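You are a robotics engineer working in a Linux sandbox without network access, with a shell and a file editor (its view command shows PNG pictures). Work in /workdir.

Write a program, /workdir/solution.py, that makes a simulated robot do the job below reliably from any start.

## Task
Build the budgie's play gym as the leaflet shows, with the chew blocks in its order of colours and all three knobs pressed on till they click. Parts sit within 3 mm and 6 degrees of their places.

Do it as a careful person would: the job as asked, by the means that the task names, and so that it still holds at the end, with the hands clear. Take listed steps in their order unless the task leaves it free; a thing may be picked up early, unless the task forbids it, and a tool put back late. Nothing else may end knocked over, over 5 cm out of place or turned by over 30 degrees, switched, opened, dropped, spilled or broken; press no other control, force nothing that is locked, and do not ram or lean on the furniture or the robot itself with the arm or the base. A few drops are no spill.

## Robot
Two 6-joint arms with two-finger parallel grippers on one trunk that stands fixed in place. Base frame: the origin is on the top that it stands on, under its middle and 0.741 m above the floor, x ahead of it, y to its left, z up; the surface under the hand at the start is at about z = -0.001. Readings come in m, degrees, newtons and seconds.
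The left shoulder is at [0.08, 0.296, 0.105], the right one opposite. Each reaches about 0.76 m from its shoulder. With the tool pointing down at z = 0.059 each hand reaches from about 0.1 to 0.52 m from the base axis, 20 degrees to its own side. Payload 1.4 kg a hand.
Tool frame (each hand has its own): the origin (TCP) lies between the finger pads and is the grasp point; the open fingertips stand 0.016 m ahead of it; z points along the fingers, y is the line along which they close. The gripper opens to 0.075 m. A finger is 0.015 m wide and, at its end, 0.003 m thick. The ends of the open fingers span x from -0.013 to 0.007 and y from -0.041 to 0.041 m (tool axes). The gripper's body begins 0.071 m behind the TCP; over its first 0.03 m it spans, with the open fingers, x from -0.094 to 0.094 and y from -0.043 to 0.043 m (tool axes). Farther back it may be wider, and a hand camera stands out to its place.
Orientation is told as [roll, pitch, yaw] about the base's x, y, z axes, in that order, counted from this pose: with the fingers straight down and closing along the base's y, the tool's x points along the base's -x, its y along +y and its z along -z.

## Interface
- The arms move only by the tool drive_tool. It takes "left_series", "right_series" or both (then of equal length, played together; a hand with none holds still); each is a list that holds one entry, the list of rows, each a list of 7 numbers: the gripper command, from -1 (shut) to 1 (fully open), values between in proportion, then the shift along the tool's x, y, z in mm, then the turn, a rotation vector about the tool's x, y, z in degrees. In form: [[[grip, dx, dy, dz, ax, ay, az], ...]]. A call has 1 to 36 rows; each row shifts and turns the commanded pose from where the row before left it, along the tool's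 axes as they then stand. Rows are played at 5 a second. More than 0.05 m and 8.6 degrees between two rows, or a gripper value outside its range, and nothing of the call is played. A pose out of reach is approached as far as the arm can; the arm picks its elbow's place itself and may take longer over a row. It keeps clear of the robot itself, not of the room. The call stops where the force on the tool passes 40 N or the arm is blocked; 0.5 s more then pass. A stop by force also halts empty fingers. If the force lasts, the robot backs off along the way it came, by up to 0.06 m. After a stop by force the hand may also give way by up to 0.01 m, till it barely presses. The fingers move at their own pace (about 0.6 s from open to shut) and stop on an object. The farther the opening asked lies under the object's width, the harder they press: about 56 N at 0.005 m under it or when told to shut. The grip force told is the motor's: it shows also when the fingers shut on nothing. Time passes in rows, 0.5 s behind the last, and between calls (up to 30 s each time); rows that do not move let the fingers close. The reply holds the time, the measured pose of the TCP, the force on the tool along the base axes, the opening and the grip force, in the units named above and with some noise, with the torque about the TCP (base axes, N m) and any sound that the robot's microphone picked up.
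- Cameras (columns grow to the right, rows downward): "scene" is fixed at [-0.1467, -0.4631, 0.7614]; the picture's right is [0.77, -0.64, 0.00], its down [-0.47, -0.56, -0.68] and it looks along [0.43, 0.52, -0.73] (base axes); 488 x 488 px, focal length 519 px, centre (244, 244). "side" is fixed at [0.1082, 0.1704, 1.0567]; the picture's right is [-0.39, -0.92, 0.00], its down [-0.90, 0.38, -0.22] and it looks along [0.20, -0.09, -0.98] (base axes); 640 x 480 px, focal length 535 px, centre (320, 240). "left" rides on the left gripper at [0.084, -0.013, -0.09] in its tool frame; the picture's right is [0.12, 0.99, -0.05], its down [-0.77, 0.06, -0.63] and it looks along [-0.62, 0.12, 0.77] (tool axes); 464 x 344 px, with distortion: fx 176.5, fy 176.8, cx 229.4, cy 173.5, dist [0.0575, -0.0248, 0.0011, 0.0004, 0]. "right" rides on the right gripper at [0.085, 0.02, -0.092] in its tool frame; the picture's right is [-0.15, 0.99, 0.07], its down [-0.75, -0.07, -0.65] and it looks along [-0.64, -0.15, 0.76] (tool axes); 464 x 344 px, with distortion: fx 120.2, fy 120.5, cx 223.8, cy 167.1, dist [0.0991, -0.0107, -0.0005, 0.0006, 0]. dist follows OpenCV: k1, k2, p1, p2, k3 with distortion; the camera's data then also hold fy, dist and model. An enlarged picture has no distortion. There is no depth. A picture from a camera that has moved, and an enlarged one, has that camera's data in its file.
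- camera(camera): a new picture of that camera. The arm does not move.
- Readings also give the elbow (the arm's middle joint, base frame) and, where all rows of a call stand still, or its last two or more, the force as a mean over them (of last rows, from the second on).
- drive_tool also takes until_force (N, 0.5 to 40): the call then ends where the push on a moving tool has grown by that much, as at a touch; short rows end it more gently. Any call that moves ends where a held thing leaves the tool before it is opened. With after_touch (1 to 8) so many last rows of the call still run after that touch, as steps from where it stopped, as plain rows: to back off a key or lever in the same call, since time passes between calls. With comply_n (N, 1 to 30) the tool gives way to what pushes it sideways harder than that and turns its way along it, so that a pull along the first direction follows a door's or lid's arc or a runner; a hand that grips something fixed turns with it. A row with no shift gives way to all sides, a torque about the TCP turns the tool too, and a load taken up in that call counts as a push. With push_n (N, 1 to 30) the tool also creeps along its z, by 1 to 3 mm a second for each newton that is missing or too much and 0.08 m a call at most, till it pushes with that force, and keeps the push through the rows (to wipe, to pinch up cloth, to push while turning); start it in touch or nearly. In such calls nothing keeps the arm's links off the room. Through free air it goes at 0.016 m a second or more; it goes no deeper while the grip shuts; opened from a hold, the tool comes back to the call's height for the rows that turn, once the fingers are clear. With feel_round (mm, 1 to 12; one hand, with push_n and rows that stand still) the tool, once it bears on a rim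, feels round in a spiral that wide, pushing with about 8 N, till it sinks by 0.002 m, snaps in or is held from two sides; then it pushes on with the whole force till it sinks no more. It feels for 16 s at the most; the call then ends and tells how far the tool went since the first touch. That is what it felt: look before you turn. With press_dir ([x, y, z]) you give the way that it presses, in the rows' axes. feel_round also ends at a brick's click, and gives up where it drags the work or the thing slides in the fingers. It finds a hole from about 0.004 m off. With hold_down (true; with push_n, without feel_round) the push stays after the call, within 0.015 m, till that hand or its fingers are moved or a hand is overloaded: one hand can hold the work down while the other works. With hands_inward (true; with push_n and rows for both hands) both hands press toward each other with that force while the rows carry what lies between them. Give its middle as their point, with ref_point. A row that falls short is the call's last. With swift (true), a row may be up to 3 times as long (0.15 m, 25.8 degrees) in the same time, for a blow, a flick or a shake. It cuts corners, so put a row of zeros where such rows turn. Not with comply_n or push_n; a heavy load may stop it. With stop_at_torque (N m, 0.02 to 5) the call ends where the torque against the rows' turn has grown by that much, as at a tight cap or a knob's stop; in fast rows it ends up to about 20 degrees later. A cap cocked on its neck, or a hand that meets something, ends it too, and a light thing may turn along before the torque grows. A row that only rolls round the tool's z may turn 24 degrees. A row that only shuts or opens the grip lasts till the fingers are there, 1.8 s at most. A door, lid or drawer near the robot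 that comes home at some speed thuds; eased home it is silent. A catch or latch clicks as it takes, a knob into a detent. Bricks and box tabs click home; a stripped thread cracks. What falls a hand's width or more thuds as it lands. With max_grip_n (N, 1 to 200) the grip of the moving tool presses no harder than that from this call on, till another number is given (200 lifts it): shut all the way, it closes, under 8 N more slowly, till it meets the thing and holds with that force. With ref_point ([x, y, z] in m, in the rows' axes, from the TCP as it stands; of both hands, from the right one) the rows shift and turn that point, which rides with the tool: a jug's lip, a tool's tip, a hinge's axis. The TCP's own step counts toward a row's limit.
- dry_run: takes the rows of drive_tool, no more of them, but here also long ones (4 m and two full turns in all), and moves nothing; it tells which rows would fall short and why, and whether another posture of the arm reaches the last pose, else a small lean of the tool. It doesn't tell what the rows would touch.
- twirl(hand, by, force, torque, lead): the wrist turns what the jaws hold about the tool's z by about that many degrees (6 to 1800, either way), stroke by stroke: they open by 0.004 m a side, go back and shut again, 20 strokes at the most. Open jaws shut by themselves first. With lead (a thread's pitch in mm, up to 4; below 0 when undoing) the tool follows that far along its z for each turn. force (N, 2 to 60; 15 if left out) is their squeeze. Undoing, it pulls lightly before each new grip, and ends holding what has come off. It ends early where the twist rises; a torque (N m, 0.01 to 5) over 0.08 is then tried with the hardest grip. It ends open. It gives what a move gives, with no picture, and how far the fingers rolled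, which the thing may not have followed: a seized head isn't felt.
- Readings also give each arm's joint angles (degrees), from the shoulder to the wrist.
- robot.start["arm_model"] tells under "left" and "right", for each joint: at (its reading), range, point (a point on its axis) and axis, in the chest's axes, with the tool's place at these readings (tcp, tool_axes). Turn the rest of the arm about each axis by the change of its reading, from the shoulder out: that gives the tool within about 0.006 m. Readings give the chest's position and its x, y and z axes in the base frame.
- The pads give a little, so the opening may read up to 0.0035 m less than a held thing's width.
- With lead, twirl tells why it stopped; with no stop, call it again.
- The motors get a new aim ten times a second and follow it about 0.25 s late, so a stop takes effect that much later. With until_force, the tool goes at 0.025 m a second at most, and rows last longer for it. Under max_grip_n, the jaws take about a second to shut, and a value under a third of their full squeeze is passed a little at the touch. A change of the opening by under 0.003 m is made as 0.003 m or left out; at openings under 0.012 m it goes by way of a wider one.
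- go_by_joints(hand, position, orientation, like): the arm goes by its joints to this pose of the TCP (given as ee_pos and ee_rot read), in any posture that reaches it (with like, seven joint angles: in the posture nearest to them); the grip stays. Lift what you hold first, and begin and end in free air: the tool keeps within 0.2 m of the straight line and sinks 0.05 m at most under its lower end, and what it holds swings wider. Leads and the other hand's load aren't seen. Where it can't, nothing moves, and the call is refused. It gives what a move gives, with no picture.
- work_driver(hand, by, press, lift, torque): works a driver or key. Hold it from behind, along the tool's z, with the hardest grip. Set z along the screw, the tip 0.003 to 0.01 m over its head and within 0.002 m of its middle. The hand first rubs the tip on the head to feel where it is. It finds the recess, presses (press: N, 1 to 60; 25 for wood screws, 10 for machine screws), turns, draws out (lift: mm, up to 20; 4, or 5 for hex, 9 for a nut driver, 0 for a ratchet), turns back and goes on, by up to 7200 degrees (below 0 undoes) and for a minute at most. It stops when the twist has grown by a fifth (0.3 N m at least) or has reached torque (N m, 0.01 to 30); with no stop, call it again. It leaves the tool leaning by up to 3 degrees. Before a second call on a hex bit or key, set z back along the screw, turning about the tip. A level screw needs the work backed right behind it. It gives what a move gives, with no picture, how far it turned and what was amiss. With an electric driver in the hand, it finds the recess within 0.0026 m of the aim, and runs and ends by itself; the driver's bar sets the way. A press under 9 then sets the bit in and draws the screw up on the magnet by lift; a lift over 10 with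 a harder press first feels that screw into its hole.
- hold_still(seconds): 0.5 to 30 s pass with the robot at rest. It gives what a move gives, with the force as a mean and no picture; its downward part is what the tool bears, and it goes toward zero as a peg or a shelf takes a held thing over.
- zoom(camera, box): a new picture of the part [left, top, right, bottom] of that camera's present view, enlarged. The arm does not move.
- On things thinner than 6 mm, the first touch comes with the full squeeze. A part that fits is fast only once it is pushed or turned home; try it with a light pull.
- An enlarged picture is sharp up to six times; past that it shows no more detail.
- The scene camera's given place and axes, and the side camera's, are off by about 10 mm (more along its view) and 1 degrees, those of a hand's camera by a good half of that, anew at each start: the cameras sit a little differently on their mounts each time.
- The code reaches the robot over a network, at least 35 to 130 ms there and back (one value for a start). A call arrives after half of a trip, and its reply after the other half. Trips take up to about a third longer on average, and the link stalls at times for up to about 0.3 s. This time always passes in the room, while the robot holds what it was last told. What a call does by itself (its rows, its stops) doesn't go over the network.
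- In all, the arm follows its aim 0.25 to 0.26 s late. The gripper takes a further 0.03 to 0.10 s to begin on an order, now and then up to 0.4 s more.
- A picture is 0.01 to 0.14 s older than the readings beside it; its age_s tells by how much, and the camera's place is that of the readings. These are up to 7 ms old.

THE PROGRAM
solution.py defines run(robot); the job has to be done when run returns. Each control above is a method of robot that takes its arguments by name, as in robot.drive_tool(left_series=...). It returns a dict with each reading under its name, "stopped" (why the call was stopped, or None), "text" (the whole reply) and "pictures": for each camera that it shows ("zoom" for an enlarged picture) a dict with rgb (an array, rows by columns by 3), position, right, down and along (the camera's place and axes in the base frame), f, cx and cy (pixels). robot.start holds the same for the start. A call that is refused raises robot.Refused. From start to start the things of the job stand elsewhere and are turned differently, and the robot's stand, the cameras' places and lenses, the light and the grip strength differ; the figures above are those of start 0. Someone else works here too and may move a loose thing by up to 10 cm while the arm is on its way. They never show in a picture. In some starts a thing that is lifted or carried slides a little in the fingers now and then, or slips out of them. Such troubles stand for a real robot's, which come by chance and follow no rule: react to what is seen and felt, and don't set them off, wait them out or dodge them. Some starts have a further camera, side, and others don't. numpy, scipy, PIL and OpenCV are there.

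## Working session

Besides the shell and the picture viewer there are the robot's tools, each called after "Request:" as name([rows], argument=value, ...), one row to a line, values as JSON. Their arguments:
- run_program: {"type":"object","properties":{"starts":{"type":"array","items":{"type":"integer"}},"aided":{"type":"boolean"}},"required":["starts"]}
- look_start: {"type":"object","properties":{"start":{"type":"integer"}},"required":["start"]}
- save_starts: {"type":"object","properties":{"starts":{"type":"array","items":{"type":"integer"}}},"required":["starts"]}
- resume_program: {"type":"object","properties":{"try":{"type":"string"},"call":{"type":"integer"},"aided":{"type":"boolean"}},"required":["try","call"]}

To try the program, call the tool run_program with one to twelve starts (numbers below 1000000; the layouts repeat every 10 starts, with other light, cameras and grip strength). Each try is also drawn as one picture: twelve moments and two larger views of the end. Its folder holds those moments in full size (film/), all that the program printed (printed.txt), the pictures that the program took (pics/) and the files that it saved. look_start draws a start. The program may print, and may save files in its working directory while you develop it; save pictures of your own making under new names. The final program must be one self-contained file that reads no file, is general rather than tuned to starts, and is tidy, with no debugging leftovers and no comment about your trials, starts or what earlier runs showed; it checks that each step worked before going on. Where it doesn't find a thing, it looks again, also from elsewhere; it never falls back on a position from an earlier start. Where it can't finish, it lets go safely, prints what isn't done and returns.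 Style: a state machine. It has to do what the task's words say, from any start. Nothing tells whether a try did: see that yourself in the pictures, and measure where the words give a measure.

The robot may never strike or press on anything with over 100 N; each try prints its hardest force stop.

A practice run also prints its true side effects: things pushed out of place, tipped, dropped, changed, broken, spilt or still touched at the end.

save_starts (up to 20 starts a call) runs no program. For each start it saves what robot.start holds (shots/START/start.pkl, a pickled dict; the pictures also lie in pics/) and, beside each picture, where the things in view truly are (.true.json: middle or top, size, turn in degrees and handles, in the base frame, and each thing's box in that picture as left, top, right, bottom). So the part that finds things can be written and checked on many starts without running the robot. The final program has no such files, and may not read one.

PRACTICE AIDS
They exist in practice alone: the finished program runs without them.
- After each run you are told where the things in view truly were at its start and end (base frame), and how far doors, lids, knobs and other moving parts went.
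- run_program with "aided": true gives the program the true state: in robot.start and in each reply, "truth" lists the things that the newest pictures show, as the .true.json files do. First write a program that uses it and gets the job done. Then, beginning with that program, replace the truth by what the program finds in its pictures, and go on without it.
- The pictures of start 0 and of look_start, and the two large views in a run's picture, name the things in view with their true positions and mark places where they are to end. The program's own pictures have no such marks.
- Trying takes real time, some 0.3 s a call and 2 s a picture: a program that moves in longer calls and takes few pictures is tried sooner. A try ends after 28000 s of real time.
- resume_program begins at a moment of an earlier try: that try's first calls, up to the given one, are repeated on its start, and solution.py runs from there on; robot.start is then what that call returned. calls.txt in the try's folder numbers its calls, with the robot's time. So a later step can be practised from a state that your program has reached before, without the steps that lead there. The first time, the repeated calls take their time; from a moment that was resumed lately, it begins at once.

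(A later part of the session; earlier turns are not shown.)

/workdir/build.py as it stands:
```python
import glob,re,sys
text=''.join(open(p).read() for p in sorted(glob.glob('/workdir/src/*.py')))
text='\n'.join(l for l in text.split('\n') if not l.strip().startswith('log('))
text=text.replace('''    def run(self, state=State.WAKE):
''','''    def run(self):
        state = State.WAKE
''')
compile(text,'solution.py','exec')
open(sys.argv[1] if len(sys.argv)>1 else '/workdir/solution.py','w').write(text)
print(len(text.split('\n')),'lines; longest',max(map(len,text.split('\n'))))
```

```bash
cd /workdir && python3 build.py /tmp/s.py && python3 -m py_compile /tmp/s.py && wc /tmp/s.py && python3 -m pyflakes /tmp/s.py 2>&1 | head; cat pt.sh; cat src/k_fitter.py
```

```text
2590 lines; longest 152
  2589  16883 136064 /tmp/s.py
python3.13: No module named pyflakes
(timeout 560 python3 plantest.py 035_start16{0,1,2,3,4} > p1.txt 2>&1 &  timeout 560 python3 plantest.py 035_start16{5,6,7,8,9} > p2.txt 2>&1; wait); cat p1.txt p2.txt


# ---------------------------------------------------------------- handling parts

HOVER, ENTRY = 0.0045, 0.007
SHOULDER_JOINT, FINE_JOINTS = 1, [1, 3, 4, 5]
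WIGGLE = turns(Z, 6)[:, :3, 0]
HOOK_WEIGHTS = np.array([1, 1, 0.3, 0.01, 0.04, 0.04])


class Fitter:
    def __init__(self, gauge, planner):
        self.gauge, self.planner, self.world = gauge, planner, gauge.world

    def vantage(self, arm, T):
        """Joint angles a little way back from a tool pose, with the hand as clear of things as it can be."""
        ups, backs = corners((0, 0.015, 0.03), (0.03, 0.045, 0.06), [0]).T[:2]
        q = joints_for(arm.hand, np.array([shifted(T, up * Z) @ pose(-back * Z) for up, back in zip(ups, backs)]))
        gaps = self.world.gaps(arm, q, arm.opening, self.world.obstacles())[0]
        return q[np.argmax(np.minimum(gaps, 0.022) - 0.1 * ups - 0.05 * backs - (arm.room(q) < DEG))]

    def sight(self, arm, part, off):
        """Measures a part that is about to be picked up."""
        expected = part.T
        if not (self.gauge.group(arm, part.base, part.box, off).share(part) > 0.42 if part.base else self.gauge.loose(arm, part, off)):
            part.T = expected
            raise Lost(part.base or part)
        moved = offset(part.T, expected, part.shape.middle)
        log('  moved',moved/spread(1,1))
        if norm(moved[:3]) > 14 * MM or norm(moved[3:]) > 10 * DEG:
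            raise Setback(f"the {part.name} has moved")

    def close_in(self, arm, T):
        """Brings the open fingers to a pose. Where they stay to one side of it, they draw back and aim past it."""
        aim = T
        for attempt in range(3):
            miss = (inverse(T) @ arm.T)[:3, 3]
            if attempt and norm(miss[:2]) > 3 * MM:
                aim = aim @ pose(-0.6 * miss * [1, 1, 0])
                arm.glide(aim @ pose(-0.01 * Z), aim)
            elif norm(miss) > 1.6 * MM:
                arm.glide(aim)
        if norm(offset(arm.T, T)[:3]) > 9 * MM:
            raise Setback("the fingers did not get round the part")

    def pick(self, plan):
        arm, part, to_tool = plan.arm, plan.part, inverse(plan.hold)
        arm.opening = plan.grip.width + PICK_SLACK
        self.world.go(arm, self.vantage(arm, part.T @ to_tool))
        self.sight(arm, part, 6)
        arm.glide(part.T @ to_tool @ pose(-STANDOFF * Z), part.T @ to_tool)
        self.sight(arm, part, 1.5)
        self.close_in(arm, part.T @ to_tool)
        log('  settled',twist(inverse(part.T@to_tool)@arm.T)/spread(1,1))
        arm.grip(0)
        log('  width %.1f of %.1f'%(arm.width*1e3,plan.grip.width*1e3))
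        if abs(arm.width + MM - plan.grip.width) > 3 * MM:
            arm.grip(plan.grip.width + PICK_SLACK)
            raise Setback(f"the fingers missed the {part.name}")
        arm.held, arm.hold, arm.first_hold, part.base, part.seat = part, plan.hold, plan.hold, None, None
        arm.glide(shifted(arm.T, self.planner.rise(part, part.T) * Z))
        self.check_hold(arm)

    def shove(self, part):
        """Pushes a part that can't be gripped where it lies a little way over the table."""
        arm, poses = self.planner.shove(part)
        on_part, arm.opening = inverse(part.T) @ poses, SHOVING_WIDTH
        self.world.go(arm, self.vantage(arm, poses[1]))
        self.sight(arm, part, 6)
        arm.glide(*part.T @ on_part[:2])
        arm.glide(*part.T @ on_part[2:], speed=0.04)
        stroke = unit(poses[-1, :3, 3] - poses[-2, :3, 3])
        arm.glide(shifted(arm.T, -0.01 * stroke), shifted(arm.T, 0.04 * Z - 0.01 * stroke))
        part.T = shifted(part.T, STROKE * stroke)

    def check_hold(self, arm, views=()):
        """Measures the held part, and tells whether it is seen and whether it still sits about as it did."""
        before = arm.hold
        seen = self.gauge.hold(arm, views)
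        log('  hold',seen,twist(arm.hold@inverse(before))/spread(1,1))
        return seen, norm(rotvec(arm.hold @ inverse(before))) < 4 * DEG

    def costs(self, arm, berth):
        return self.planner.rate(arm, arm.held, berth, arm.hold[None], np.array([arm.width]), RELEASE_SLACK)[0]

    def carry(self, arm, berth):
        """Takes the held part to the outer end of the berth's best way, and returns that way's number."""
        for _ in range(3):
            costs = self.costs(arm, berth)
            if feasible := np.isfinite(costs).any():
                self.world.go(arm, joints_for(arm.hand, berth.ways[costs.argmin(), -1] @ inverse(arm.hold)))
            if self.check_hold(arm)[1] and feasible:
                return costs.argmin()
        raise Setback(f"the {arm.held.name} sits badly in the fingers")

    def measure(self, arm, place, off=0):
        """Measures the held part against its place. Only the swing may have turned in the fingers, since it is steered by its hooks."""
        part, board = arm.held, self.world.board
        points = apply(shifted(goal_of(self.world, place), place.depth * self.world.scale * MM * Z), part.shape.box)
        if "post" in place.name:
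            points[:, 2] = np.minimum(points[:, 2], points[:, 2].min() + 0.03)
        else:
            points = np.vstack([points, part.box])
        fit = self.gauge.group(arm, board, points, off)
        needed = [below.part for below in place.supports if off or "knob" in place.name]
        if self.gauge.agreement(fit, arm, board) < 0.47 or any(map(fit.lacks, needed)):
            raise Lost(board)
        if fit.share(part) < 0.66:
            seen, steady = self.check_hold(arm, [view for view, body in fit.pairs if body is part])
            if not seen or not (steady or part.name == "swing"):
                raise Setback(f"the {part.name} is not seen to sit in the fingers as it did")

    def look(self, arm, place, number, off=0):
        """Measures, and returns one of the held part's ways to its place."""
        self.measure(arm, place, off)
        log('  seen',offset(arm.held.T,self.planner.berth_in(place, arm.held).ways[number][0])/spread(1,1),TRUE(arm.held))
        return self.planner.berth_in(place, arm.held).ways[number]

    def trim(self, arm, mouth):
        """The turns of the shoulder and the wrist that bring the held part to a pose, and by how much
        it would miss if the shoulder alone turned."""
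        part = arm.held
        foot = np.r_[part.middle[:2], part.box[:, 2].min()]
        levers = np.r_[1, 1, 1, 0.02, 0.02, 0.7 * norm((part.box - foot)[:, :2]).max()]
        wanted = -offset(part.T, mouth, apply(inverse(part.T), foot)) * levers
        J, change = jacobian(arm.hand, arm.q, foot) * levers[:, None], np.zeros(6)
        change[FINE_JOINTS] = np.linalg.lstsq(J[:, FINE_JOINTS], wanted, rcond=None)[0]
        return change, norm((wanted - J[:, SHOULDER_JOINT] * wanted[2] / J[2, SHOULDER_JOINT])[[0, 1, 5]])

    def dip(self, arm, q, distance):
        """The joint angles with the shoulder alone turned till the held part is so much lower."""
        return q - np.eye(6)[SHOULDER_JOINT] * distance / jacobian(arm.hand, q, arm.held.middle)[2, SHOULDER_JOINT]

    def aim(self, arm, place, number, way, bias):
        """Lines the part up just over its place. The big joints move in jerks, so the wrist makes the last corrections."""
        for attempt in range(5):
            hover = self.dip(arm, joints_for(arm.hand, shifted(way[1], bias) @ inverse(arm.hold)), -HOVER)
            for _ in range(2):
                if np.any(np.abs(hover - arm.q)[:3] > 0.45 * DEG) or arm.held.T[2, 3] < way[1, 2, 3] + 1.5 * MM:
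                    arm.glide(tool_pose(arm.hand, hover))
            for _ in range(4 if attempt else 0):
                change, miss = self.trim(arm, shifted(way[1], bias))
                if miss > 0.5 * MM:
                    arm.flex(change[3:])
            way = self.look(arm, place, number)
            log('  miss %.2f'%(1e3*self.trim(arm, shifted(way[1], bias))[1]))
            if self.trim(arm, shifted(way[1], bias))[1] < (0.55 + 0.15 * attempt) * MM:
                break
        return way

    def enter(self, arm, way):
        """Lowers the part into the mouth of its place, rocking it lightly if it stays on the rim."""
        part = arm.held
        commands = arm.commands_for(np.linspace(arm.q, self.dip(arm, arm.q, part.T[2, 3] - way[1, 2, 3] + ENTRY), 5)[1:])[0]
        arm.play(commands)
        log('  entered',offset(part.T,way[1])/spread(1,1))
        if part.T[2, 3] > way[1, 2, 3] - 3 * MM:
            arm.lean(commands[-1], part.middle, [*(2 * WIGGLE), *(3 * WIGGLE[::-1] - 2 * Z), -Z], 1)
            log('  rocked',offset(part.T,way[1])/spread(1,1))
        return part.T[2, 3] < way[1, 2, 3] - 3 * MM

    def push_home(self, arm, place, number, way):
        """Slides the part down to its seat, and tells whether it got there. A block settles the last bit by itself."""
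        part = arm.held
        seat = shifted(way[0], offset(part.T, way[0])[:3] * [0.5, 0.5, 0])
        path = arm.paced(arm.line(seat @ inverse(arm.hold)), 0.04)
        commands = arm.commands_for(path)[0]
        for rows in np.array_split(np.arange(len(path)), 1 + int((part.T[2, 3] - seat[2, 3]) / 0.02)):
            arm.play(commands[rows])
            log('  down',offset(part.T,way[0])/spread(1,1))
            if arm.T[2, 3] > tool_pose(arm.hand, path[rows[-1]])[2, 3] + 0.015:
                return False
        for push, rock in ((3, WIGGLE[:0]), (7, 1.5 * WIGGLE), (14, 2 * WIGGLE[::-1])):
            arm.lean(commands[-1], part.middle, [*(rock - push * Z), -push * Z])
            log('  pushed',offset(part.T,way[0])/spread(1,1))
            arm.relax()
            if -self.look(arm, place, number)[0, 2, 3] + part.T[2, 3] < (4.5 if part.name == "block" and push > 3 else 2) * MM:
                return True
        return False

    def press_on(self, arm, place, number, way):
        """Presses a knob that sits on its pin harder and harder, and tells whether it clicked."""
        part, clicked = arm.held, arm.clicked
        arm.relax()
        way = self.look(arm, place, number)
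        if norm(offset(part.T, way[1])[:2]) > 2 * MM or part.T[2, 3] > way[1, 2, 3] - 2 * MM:
            return False
        rest = arm.command
        for push in range(4, 40, 4):
            before = part.middle
            if not clicked:
                arm.lean(rest, part.middle, [-push * Z], 3)
                clicked = arm.clicked
                log('  pushed',push,offset(part.T,way[0])/spread(1,1),arm.reply[arm.hand+'_contact_force'],TRUE(part))
            if norm(part.middle - before) > 9 * MM:
                break
        arm.relax()
        self.look(arm, place, number)
        return clicked

    def insert(self, arm, place):
        part = arm.held
        number = self.carry(arm, self.planner.berth_in(place, part))
        way = self.look(arm, place, number, 4)
        for bias in (0 * Z, 0 * Z, *(1.5 * MM * turns(Z, 4)[[0, 2, 1, 3], :3, 0])):
            way = self.aim(arm, place, number, way, bias)
            if self.enter(arm, way) and (self.press_on if "knob" in place.name else self.push_home)(arm, place, number, way):
                return self.leave(arm, part, place, number)
            arm.relax()
            arm.glide(shifted(arm.T, (way[1, 2, 3] + HOVER - part.T[2, 3]) * Z))
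        raise Setback(f"the {part.name} would not go in")

    def steer(self, arm, place, stations, tolerance=3 * MM):
        """Takes the swing through poses on the board, and sets its hooks true at the last."""
        swing, board, hooks = arm.held, self.world.board, pose(HOOK_SEAT * self.world.scale * MM * Z)

        def miss():
            return twist(inverse(board.T @ stations[-1] @ hooks) @ swing.T @ hooks)

        for attempt in range(3):
            if not attempt or norm(miss()[:3]) > 5 * MM:
                arm.glide(*board.T @ (stations[-1:] if attempt else stations) @ inverse(arm.hold), speed=0.05)
            for _ in range(3):
                if norm(miss() * HOOK_WEIGHTS) > tolerance:
                    arm.correct(swing.T @ hooks, miss(), HOOK_WEIGHTS)
            self.measure(arm, place)
            log('  stage',miss()/spread(1,1),self.hooked(swing,place),TRUE(swing),TRUE(place.under.part))
            if norm(miss() * HOOK_WEIGHTS) < 1.5 * tolerance and norm(miss()[:3]) < 5 * MM:
                break

    def hooked(self, swing, place):
        """Whether the beam lies within both of the swing's hooks."""
        size = self.world.scale * MM
        beam = apply(inverse(swing.T) @ place.under.part.T, np.outer((-WIRE_SPAN, WIRE_SPAN), size * X)) / size
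        log('  hooked',(beam - HOOK_SEAT * Z)[:,1:].ravel())
        return bool(np.all(np.abs(beam - HOOK_SEAT * Z)[:, 1:] < 6.5))

    def hook_on(self, arm, place, number, way):
        """Brings the swing's hooks round the beam and lets it down. The frame gives when they touch it, so the way
        is only laid anew while they are clear of it."""
        swing = arm.held
        self.steer(arm, place, way[-1:])
        self.steer(arm, place, way[PASSING:-1][::-1])
        self.steer(arm, place, way[UNHOOKED:PASSING][::-1], 2 * MM)
        for bias in (0, 2 * MM, -2 * MM):
            way, station = inverse(self.world.board.T) @ self.planner.berth_in(place, swing).ways[number], HOOKED
            self.steer(arm, place, way[[AT_TIPS]] @ pose(-bias * Y), 1.5 * MM)
            self.steer(arm, place, way[[HOOKED]] @ pose(-bias * Y))
            while station and self.hooked(swing, place):
                station -= 1
                self.steer(arm, place, way[[station]], 2 * MM if station else MM)
            if self.hooked(swing, place):
                return
            self.steer(arm, place, way[station:UNHOOKED + 1])
        raise Setback("the swing's hooks would not go round the beam")

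    def unhook(self, arm, place, way):
        """Takes the swing back the way it came, looking at each station."""
        points = arm.held.shape.box
        nearest = norm(apply(self.world.board.T @ way, points) - apply(arm.held.T, points)).mean(1).argmin()
        for station in way[nearest:]:
            with suppress(Setback):
                if arm.held:
                    self.steer(arm, place, station[None])

    def hang(self, arm, place):
        """Hangs the swing. Once its hooks are round the beam it is let go, whatever else is amiss."""
        swing = arm.held
        number = self.carry(arm, self.planner.berth_in(place, swing))
        way = self.look(arm, place, number, 4)
        way = inverse(self.world.board.T) @ way
        try:
            self.hook_on(arm, place, number, way)
        except Setback as trouble:
            log('  trouble',trouble)
            if not self.hooked(swing, place):
                if arm.held:
                    self.unhook(arm, place, way)
                raise trouble if arm.held else Lost(swing)
        self.leave(arm, swing, place, number)

    def let_go(self, arm):
        """Opens the fingers as far as they have room, and draws them away."""
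        widths = arm.width + MM + RELEASE_SLACK * np.array([1, 1.7, 2.5])
        gaps = self.world.gaps(arm, np.tile(arm.q, (3, 1)), widths, self.world.obstacles())[0]
        arm.held = None
        arm.grip(widths[gaps > min(gaps[0] - 0.1 * MM, 5 * MM)].max())
        self.withdraw(arm)

    def withdraw(self, arm):
        arm.glide(arm.T @ pose(-STANDOFF * Z), tool_pose(arm.hand, self.vantage(arm, arm.T)))

    def back_off(self, arm):
        """Gets a hand out from among things: backward with open fingers, or straight up with any part but the swing,
        whose hooks could catch on the beam."""
        arm.relax()
        if arm.held and arm.held.name != "swing":
            arm.glide(shifted(arm.T, self.planner.rise(arm.held, arm.held.T) * Z))
        elif not arm.held and min(self.world.gaps(arm, arm.q[None], arm.width, self.world.obstacles())) < 0.015:
            self.world.travel(arm, self.vantage(arm, arm.T))

    def leave(self, arm, part, place, number):
        """Lets go of a part in its place and checks that it stays there."""
        self.let_go(arm)
        if not self.confirm(part, place, number, None if part.name == "swing" else arm):
            raise Setback(f"the {part.name} did not stay in its place")

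    def confirm(self, part, place, number=0, arm=None):
        """Looks whether a part sits in a place, and if so counts it as fitted. Else it is loose or lost."""
        host = place.hosts[0][0].part if len(place.hosts) == 1 else self.world.board
        part.T = goal_of(self.world, place) @ part.kind.symmetries[number % len(part.kind.symmetries)]
        seen = self.gauge.on_seat(part, self.world.board, Link(part, PLAY.get(part.name, SNUG), host), arm)
        if seen and (part.in_place or part.name == "swing"):
            place.part = part
        else:
            part.base, part.seat = None, None
        return place.part is part

    def reach_for(self, part, shift=0 * X):
        """Takes open fingers near a fitted part and measures it. Returns the plan to touch it."""
        plan = self.planner.touch(part, part.home @ pose(shift))
        log('  touch',plan.cost,plan.arm.hand)
        if plan.cost > 14:
            raise Setback(f"there is no room to set the {part.name} true")
        plan.arm.opening = plan.grip.width + PICK_SLACK + 4 * MM
        self.world.go(plan.arm, self.vantage(plan.arm, part.home @ pose(shift) @ inverse(plan.hold)))
        self.sight(plan.arm, part, 5)
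        return plan

    def square(self, block):
        """Turns a block square to the board by closing the fingers on it."""
        plan = self.reach_for(block)
        arm, to_tool = plan.arm, inverse(plan.hold)
        arm.glide(block.home @ to_tool @ pose(-STANDOFF * Z), block.home @ to_tool)
        self.sight(arm, block, 1.5)
        self.close_in(arm, block.home @ to_tool)
        arm.grip(plan.grip.width - 3 * MM)
        self.let_go(arm)

    def sway(self):
        """Where along the board the top of the swing's frame stands. It gives a little when it is pushed."""
        return apply(inverse(self.world.board.T), [part.middle for part in self.world.parts if part.name == "red knob"])[:, 0].mean()

    def centre(self, swing):
        """Slides the swing to the beam's middle: the fingers straddle the beam between the hooks and push one along.
        From there the camera can't tell higher from farther, so the swing's height is kept as it was last measured."""
        swing.seat = Link(swing, SLIDING, swing.seat.parent, swing.seat.mean @ pose(swing.deviation[2] * Z))
        way = -np.sign(swing.deviation[0]) * X
        plan = self.reach_for(swing, 0.02 * way)
        arm, opening = plan.arm, plan.arm.opening
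        stations = nudges(np.outer(np.arange(0, 0.04, 0.5 * MM), np.r_[way, 0, 0, 0])) @ inverse(plan.hold)
        centres, radii, _ = arm.balls(joints_for(arm.hand, swing.T @ stations), plan.grip.width)
        to_tool = stations[np.argmax(clearance(centres, [swing], radii).min(1) < 4 * MM)]
        arm.glide(swing.T @ to_tool @ pose(-STANDOFF * Z), swing.T @ to_tool)
        self.sight(arm, swing, 1.5)
        self.close_in(arm, swing.T @ to_tool)
        at_rest = self.sway()
        arm.grip(plan.grip.width)
        for _ in range(8):
            self.sight(arm, swing, 0)
            off = swing.deviation[0] - self.sway() + at_rest
            log('  centring %.1f %.1f'%(off*1e3,self.sway()*1e3),swing.deviation/spread(1,1),offset(arm.T,swing.T@to_tool)/spread(1,1),TRUE(swing),TRUEX())
            if off * way[0] > -0.7 * MM:
                break
            arm.correct(shifted(swing.T, arm.T[:3, 3] - swing.T[:3, 3]), np.clip(off, -3 * MM, 3 * MM) * np.eye(6)[0], HOOK_WEIGHTS)
        arm.grip(opening)
        self.withdraw(arm)

    def set_down(self, arm, spot=None):
        """Lays the held part on the table, at the spot if that suits the way it is held, and as low as the fingertips allow."""
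        part, offers = arm.held, []
        for drop, T in itertools.product((0, 7 * MM), [spot] * (spot is not None) + [*self.planner.free_places(part)]):
            offers.append((self.costs(arm, berth := self.planner.berth_at(part, shifted(T, drop * Z))).min() + 2 * drop / MM, berth))
            if offers[-1][0] < 6:
                break
        if not offers:
            raise Setback("there is no free place on the table")
        berth = min(offers, key=lambda offer: offer[0])[1]
        T = berth.ways[self.carry(arm, berth), 0]
        commands = arm.commands_for(arm.paced(arm.line(T @ inverse(arm.hold)), 0.04))[0]
        arm.play(commands)
        arm.lean(commands[-1], part.middle, [-1.5 * Z])
        arm.relax()
        part.T = T
        self.let_go(arm)

    def lower(self, arm):
        """Lets the held part down onto whatever lies under it."""
        drops = np.arange(0, 0.5, MM)
        points = apply(arm.held.T, arm.held.shape.skin) - drops[:, None, None] * Z
        gaps = np.minimum(clearance(points, self.world.obstacles()), points[..., 2] - self.world.rig.table).min(1)
        arm.glide(shifted(arm.T, -drops[np.argmax(gaps < MM)] * Z))
        self.let_go(arm)
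```

```bash
cd /workdir && cat src/j_gauge.py src/z_job.py
```

```text
# ---------------------------------------------------------------- measuring at close range

def level_frame(body, point):
    """Level axes at a point, told in a body's frame."""
    return inverse(body.T) @ pose(point)


def arrange(poses):
    for frame, T in poses.items():
        frame.T = T


def grip_link(arm):
    """How a held part may sit: it can slide and swivel between the pads, and a bar can also roll."""
    room = leeway((1.2, 0.3, 1.2), (0.35, 1.5, 0.35), inverse(arm.hold))
    roll = np.r_[0, 0, 0, X] * 3 * DEG * (arm.held.name in ("beam", "swing"))
    slid = twist(inverse(arm.T) @ arm.held.T @ inverse(arm.first_hold)) * [1, 0, 1, 0, 1, 0]
    return Link(arm.held, np.linalg.cholesky(room @ room.T + np.outer(roll, roll)), mean=arm.T @ pose(slid[:3], slid[3:]) @ arm.first_hold)


def trace_swing(swing, views, others, reach):
    """Seeks the swing step by step along its beam, since a fit takes hold of its thin wires only from close by."""
    pairs, start, found = [(view, swing) for view in views], swing.T, []
    for slide in np.arange(-reach, reach + 1, 1.5):
        swing.T = start @ pose(slide * MM * X)
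        found.append((Fit(pairs, [Link(swing, PLAY["swing"])], others, (0.2, 0)).share(swing) - abs(slide) / 500, swing.T))
    swing.T = max(found, key=lambda entry: entry[0])[1]


SIGHTED = {"ladder side": 0.42}  # seen edge-on, it shows less of its outline than other parts


class Gauge:
    """Measures with a hand's camera. The tool's pose counts as exact, so things end where they lie as seen from it."""

    def __init__(self, eyes):
        self.eyes, self.world = eyes, eyes.world

    def loose(self, arm, part, off):
        """Measures a part that lies by itself, about `off` millimetres from where it is thought to be."""
        view, others = self.eyes.snap(arm.hand, part.box, (10 + 2 * off) * MM), self.world.standing()
        level = level_frame(part, part.middle)
        turn = 1 if abs(part.T[2, 2]) < 0.9 or len(part.kind.symmetries) < 24 else 0.01
        expected, best = part.T, (0, part.T)
        for off in (off, off, 1.5 * off):
            search([(view, part)], part, [expected], leeway((off, off, off / 3), (0, 0, off * turn), level), others)
            share = Fit([(view, part)], [Link(part, leeway(2, (0.4, 0.4, 2 * turn), level))], others).share(part)
            best = max(best, (share, part.T), key=lambda entry: entry[0])
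            if share > 0.7:
                break
        part.T = best[1]
        return best[0] > SIGHTED.get(part.name, 0.55)

    def hold(self, arm, views=()):
        """Measures how the part sits in the fingers, even if it has slid, in the given views or a new one."""
        part, others, best = arm.held, self.world.standing(), (0.5, None)
        pairs = [(view, part) for view in views or [self.eyes.snap(arm.hand, part.box, 0.02)]]
        rolls = (0, 6, -6, 12, -12, 18, -18) if part.name == "swing" else (0,)
        for slide, swivel, roll in (*((0, 0, roll) for roll in rolls), (2, 3, 0), (5, 10, 0), (10, 25, 0)):
            part.T = arm.T @ arm.hold @ spin(X, roll * DEG)
            if slide:
                search(pairs, part, [part.T], leeway((slide, 0, slide), (0, swivel, 0), inverse(arm.hold)), others)
            share = Fit(pairs, [grip_link(arm)], others).share(part)
            best = max(best, (share - slide ** 0.5 / 20 - abs(roll) / 300, part.T), key=lambda entry: entry[0])
            if best[0] > 0.8:
                break
        if best[1] is not None:
            arm.hold = inverse(arm.T) @ best[1]
        part.T = arm.T @ arm.hold
        return best[1] is not None

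    def second_views(self, points, others):
        """Close pictures of points over the board by those fixed cameras that can see them, each with its camera's link."""
        board, eyes = self.world.board, self.eyes
        for camera in eyes.fixed:
            frame, T = eyes.frames[camera], eyes.fixed_pose(camera)
            arms = [body for arm in self.world.arms.values() for body in arm.bodies()]
            if camera in self.world.rig.sightings and hidden_by(arms + FIXTURES, T[:3, 3], points).mean() < 0.6:
                view = eyes.snap(camera, points, 0.04)
                frame.T = board.T @ inverse(self.world.rig.board) @ T
                yield view, Link(frame, leeway(2, 0.3, level_frame(frame, points.mean(0))), board)

    def group(self, arm, base, points, off=0, unsure=None):
        """Measures the board or the rack, all that it carries and the part in the hand, most closely near the points.
        The base may be `off` millimetres away and is sought farther while it fits badly.
        The part `unsure` may sit farther from its seat than usual."""
        world, held = self.world, [arm.held] if arm.held else []
        views = [self.eyes.snap(arm.hand, base.box, 0.02), self.eyes.snap(arm.hand, points, 0.015)]
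        riders, level, others = world.riders(base), level_frame(base, points.mean(0)), world.standing() + held
        second = dict(self.second_views(points, others) if base is world.board else ())
        pairs = list(itertools.product([*views, *second], (base, *riders, *held)))
        start, results = {body: body.T for body in (base, *riders)} | {part: arm.T @ arm.hold for part in held}, []
        for off in (off, off + 4, 14):
            arrange(start)
            if off:
                room = leeway((off, off, max(2, off / 2)), (max(0.7, off / 8), max(0.7, off / 8), min(off / 3, 3)), level)
                search([(views[0], body) for body in (base, *riders)], base, [base.T], room, others, 300)
                arrange({link.frame: base.T @ link.mean for link in second.values()})
            if unsure:
                search([(view, unsure) for view in views], unsure, [unsure.T], 1.5 * unsure.seat.leeway, others)
            links = [Link(base, leeway((3, 3, 2), 1, level), mean=levelled(base.T, world.rig.table))]
            links += [*(part.seat for part in riders), *(grip_link(arm) for _ in held), *second.values()]
            fit = Fit(pairs, links, others, (0.6, 0.3, 0.1, 0))
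            merit = fit.share(base, *riders, *held) - 3 * norm(offset(base.T, start[base], level[:3, 3])[:3])
            results.append((merit, fit, {link.frame: link.frame.T for link in links}))
            log('  agree %d %.2f %.2f'%(off,self.agreement(fit, arm, base),merit))
            if self.agreement(fit, arm, base) > 0.64:
                break
        _, fit, poses = max(results, key=lambda result: result[0])
        arrange(poses)
        for swing in (part for part in riders if part.name == "swing"):
            trace_swing(swing, [*views, *second], others, 21 if swing is unsure else 9)
            fit = Fit(pairs, fit.links, others, (0.1, 0))
        if arm.held:
            arm.hold = inverse(arm.T) @ arm.held.T
        return fit

    def agreement(self, fit, arm, base):
        return fit.agreement(self.eyes.frames[arm.hand], base, *self.world.riders(base))

    def examine(self, base, points):
        """Takes a camera to where it sees points on the board or the rack, and measures there."""
        return self.group(self.world.arms[self.eyes.face(points)], base, points, 8)

    def missing(self, base):
        """Looks the board or the rack over from several sides, and returns those of it and its riders that aren't there."""
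        group = [base, *self.world.riders(base)]
        points, best = np.array([body.middle for body in group] + [*base.box]), {}
        for _ in range(4):
            fit = self.examine(base, points)
            best |= {body: max(fit.share(body), best.get(body, 0)) for body in group if len(fit.hits(body)) > 40}
            unseen = [body.box for body in group if best.get(body, 0) < 0.6]
            if not unseen:
                break
            points = np.vstack(unseen)
        return [body for body, share in best.items() if share < (0.6 if body is base else 0.45)]

    def on_seat(self, part, base, seat, arm=None):
        """Whether a part is seen at a seat on the board or the rack, by the given arm from where it is or else from elsewhere.
        If so, it rides there from now on. If not, it is lost."""
        part.base, part.seat, best = base, seat, 0
        try:
            for look in range(3):
                part.T, far = part.home, look > 0 or arm is None
                viewer = self.world.arms[self.eyes.face(part.box)] if far else arm
                share = self.group(viewer, base, part.box, 5 * far, part if far else None).share(part)
                log('  sits %.2f'%share,part.deviation/spread(1,1),TRUE(part))
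                best = max(best, share)
                if share > 0.6 and part.in_place:
                    break
        finally:
            if best <= 0.58:
                part.T, part.base, part.seat = None, None, None
        return part.T is not None


# ---------------------------------------------------------------- the state machine

PATIENCE = 8  # setbacks in a row before the job is given up
MOST_STEPS = 300


class State(Enum):
    WAKE = auto()
    CALIBRATE = auto()
    READ = auto()
    SURVEY = auto()
    CHOOSE = auto()
    SHOVE = auto()
    PICK = auto()
    SET_DOWN = auto()
    FIT = auto()
    INSPECT = auto()
    SET_TRUE = auto()
    RECOVER = auto()
    GIVE_UP = auto()
    DONE = auto()


class Job:
    """Each state is a method that does its step, checks it and returns the next state."""

    def __init__(self, robot):
        self.robot, self.rig = robot, Rig()
        self.arms = {hand: Arm(robot, hand, self.rig) for hand in HANDS}
        self.world = World(self.rig, self.arms)
        self.eyes, self.planner = Eyes(robot, self.world), Planner(self.world)
        self.gauge = Gauge(self.eyes)
        self.fitter = Fitter(self.gauge, self.planner)
        self.places, self.plan, self.last_seen = [], None, None
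        self.setbacks, self.interrupted, self.trued = [], None, []

    @property
    def place(self):
        """The next place to fill."""
        return next((place for place in self.places if not place.part), None)

    def run(self, state=State.WAKE):
        for _ in range(MOST_STEPS):
            if state is State.DONE:
                return
            log('STATE',state.name,CHECKPOINT(self,state))
            try:
                state = getattr(self, state.name.lower())()
            except (Setback, self.robot.Refused) as setback:
                print(f"{state.name}: {setback}")
                log('SETBACK',setback)
                self.setbacks.append(setback)
                if isinstance(setback, Lost) and setback.thing in self.world.parts:
                    self.forget(setback.thing)
                self.interrupted = self.interrupted if state is State.RECOVER else state
                state = State.RECOVER if len(self.setbacks) <= PATIENCE else State.GIVE_UP
        self.give_up()

    def spares(self):
        """The parts at hand that suit the next place."""
        return [part for part in self.world.standing() if self.place.takes(part) and part.base is not self.world.board]

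    def require(self, things, near=None):
        if not self.eyes.find(things, near):
            raise Setback("not found: " + ", ".join(thing.name for thing in things if thing.T is None))

    def forget(self, thing):
        """Notes that a thing has to be looked for, and so has all that was fitted onto it."""
        if thing.T is not None:
            self.last_seen = thing.middle
            thing.missed_at.append(thing.middle)
        thing.base, thing.seat = None, None
        self.world.put(thing, None)
        for place in self.places:
            if place.part and (place.part is thing or not all(below.part for below in place.supports)):
                place.part.T, place.part.base, place.part.seat, place.part = None, None, None, None

    def take_stock(self, base):
        """Forgets the board or the rack if it has gone, or else those things on it that have.
        Returns the parts that weren't seen but must be there, since others rest on them."""
        unseen, proven = self.gauge.missing(base), []
        for place in reversed(self.places):
            if place.part and (place.part not in unseen or place.part in proven):
                proven += [below.part for below in place.supports]
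        for thing in [base] if base in unseen else [thing for thing in unseen if thing not in proven]:
            log('GONE',thing.name)
            self.forget(thing)
        return [thing for thing in unseen if thing in proven]

    def park(self):
        for arm in self.arms.values():
            self.world.park(arm)

    def wake(self):
        """Draws the hands back and finds how their cameras sit."""
        for arm in self.arms.values():
            bearing = arm.q[0] / DEG * np.sign(ARM_BASE[arm.hand][1])
            drawn_back = posture(arm.hand, bearing, 0.2, max(arm.T[2, 3], 0.17), 8)
            arm.follow(arm.paced(np.linspace(arm.q, drawn_back, 30), 0.15))
        for arm in self.arms.values():
            for bearing in (20, -20, 55):
                self.world.travel(arm, posture(arm.hand, bearing, 0.17, 0.13, -12))
                if self.eyes.calibrate_mount(arm):
                    break
            self.world.park(arm)
        return State.CALIBRATE

    def calibrate(self):
        """Finds the board, the rack and the leaflet, and learns the arms' errors from how they see the board."""
        world, eyes = self.world, self.eyes
        for count in (6, 6):
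            self.require([world.board])
            for arm in self.arms.values():
                for camera in eyes.fixed:
                    eyes.sight_board(camera)
                eyes.calibrate_arm(arm, count)
                eyes.choose_rest(arm)
                world.park(arm)
            world.rescale()
            self.require([world.rack, world.leaflet], 0.5 * X)
        return State.READ

    def read(self):
        colours = self.eyes.read_order()
        print("The blocks go on in this order:", ", ".join(colours))
        self.places = leaflet_places(colours)
        return State.SURVEY

    def survey(self):
        """Finds whatever is not found yet. A part that was lost may have dropped into its place, or back into the rack."""
        self.park()
        self.require([self.world.board, self.world.rack], self.last_seen)
        if self.plan and self.plan.part.T is None and self.place and self.place.takes(self.plan.part):
            if len(self.setbacks) > 1 or norm((self.last_seen - goal_of(self.world, self.place)[:3, 3])[:2]) < 0.08:
                self.fitter.confirm(self.plan.part, self.place)
        for part in self.world.parts:
            if part.T is None and part.stall:
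                self.gauge.on_seat(part, self.world.rack, part.stall)
        self.eyes.find(self.world.parts if self.plan else self.world.things, self.last_seen, thorough=self.plan is not None)
        if self.plan and self.plan.arm.held:
            return State.FIT if self.plan.stopover is None and self.place.takes(self.plan.part) else State.SET_DOWN
        if self.place and not self.spares():
            raise Setback(f"no {self.place.name} is to be found")
        return State.CHOOSE

    def choose(self):
        """Picks the part, the arm and the grip for the next place."""
        if self.place is None:
            return State.INSPECT
        if not self.spares():
            return State.SURVEY
        plans = [self.planner.plan(part, self.planner.berth_in(self.place, part), 0.7 * len(self.setbacks)) for part in self.spares()]
        self.plan = min(plans, key=lambda plan: plan.cost)
        log('PLACE',self.place.name,self.plan.arm.hand,'%.1f'%self.plan.cost,'stopover' if self.plan.stopover is not None else '')
        fumbling = self.interrupted is State.PICK and len(self.setbacks) in (3, 6)
        if not self.plan.part.base and (fumbling or not np.isfinite(self.plan.cost)):
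            return State.SHOVE
        if not np.isfinite(self.plan.cost):
            raise Lost(self.plan.part.base)
        return State.PICK

    def shove(self):
        self.interrupted = None
        self.fitter.shove(self.plan.part)
        self.last_seen, self.plan.part.T = self.plan.part.middle, None
        return State.SURVEY

    def pick(self):
        self.fitter.pick(self.plan)
        return State.FIT if self.plan.stopover is None else State.SET_DOWN

    def set_down(self):
        self.fitter.set_down(self.plan.arm, self.plan.stopover)
        return State.CHOOSE

    def fit(self):
        self.last_seen = goal_of(self.world, self.place)[:3, 3]
        (self.fitter.hang if self.place.name == "swing" else self.fitter.insert)(self.plan.arm, self.place)
        self.setbacks.clear()
        return State.CHOOSE

    def inspect(self):
        """Looks the finished gym over and takes the hands away."""
        unseen = self.take_stock(self.world.board)
        if self.place:
            raise Setback(f"the {self.place.name} is no longer in its place")
        for name in ("block", "swing"):
            parts = [part for part in self.world.parts if part.name == name]
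            self.gauge.examine(self.world.board, np.vstack([part.box for part in parts]))
            log('  examined',*[p.deviation/spread(1,1) for p in parts],TRUEX())
            if untrue := [part for part in parts if part.needs_truing and self.trued.count(part) < 4]:
                self.trued.append(untrue[0])
                return State.SET_TRUE
        self.park()
        askew = [place.name for place in self.places if place.part in unseen or not place.part.in_place]
        log('FINAL',*['%s %.1f/%.0f'%(p.name[-4:],norm(p.part.deviation[:3])*1e3,norm(p.part.deviation[3:])/DEG) for p in self.places])
        print(f"Built, but not seen to sit true: {', '.join(askew)}" if askew else "The play gym is built.")
        return State.DONE

    def set_true(self):
        (self.fitter.centre if self.trued[-1].name == "swing" else self.fitter.square)(self.trued[-1])
        return State.INSPECT

    def recover(self):
        """Frees the hands and works out what has to be found again."""
        setback = self.setbacks[-1]
        for arm in self.arms.values():
            self.fitter.back_off(arm)
        if not self.places:
            return self.interrupted
        if isinstance(setback, Lost) and setback.thing.T is not None:
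            self.take_stock(setback.thing)
        all_found = all(thing.T is not None for thing in (self.world.board, self.world.rack))
        return State.SET_DOWN if all_found and self.plan and self.plan.arm.held and len(self.setbacks) % 2 == 0 else State.SURVEY

    def give_up(self):
        """Lays down what the hands hold, takes them away and tells what is left."""
        fitter = self.fitter
        for arm in self.arms.values():
            with suppress(Setback, self.robot.Refused):
                fitter.back_off(arm)
            for get_rid_of_part in (fitter.set_down, fitter.set_down, fitter.lower, fitter.let_go):
                with suppress(Setback, self.robot.Refused):
                    if arm.held:
                        get_rid_of_part(arm)
            with suppress(Setback, self.robot.Refused):
                self.world.park(arm)
        left = [place.name for place in self.places or leaflet_places(BLOCK_COLOURS) if not place.part]
        print("Not done:", ", ".join(left) or "the last check")
        return State.DONE


def run(robot):
    Job(robot).run()
```

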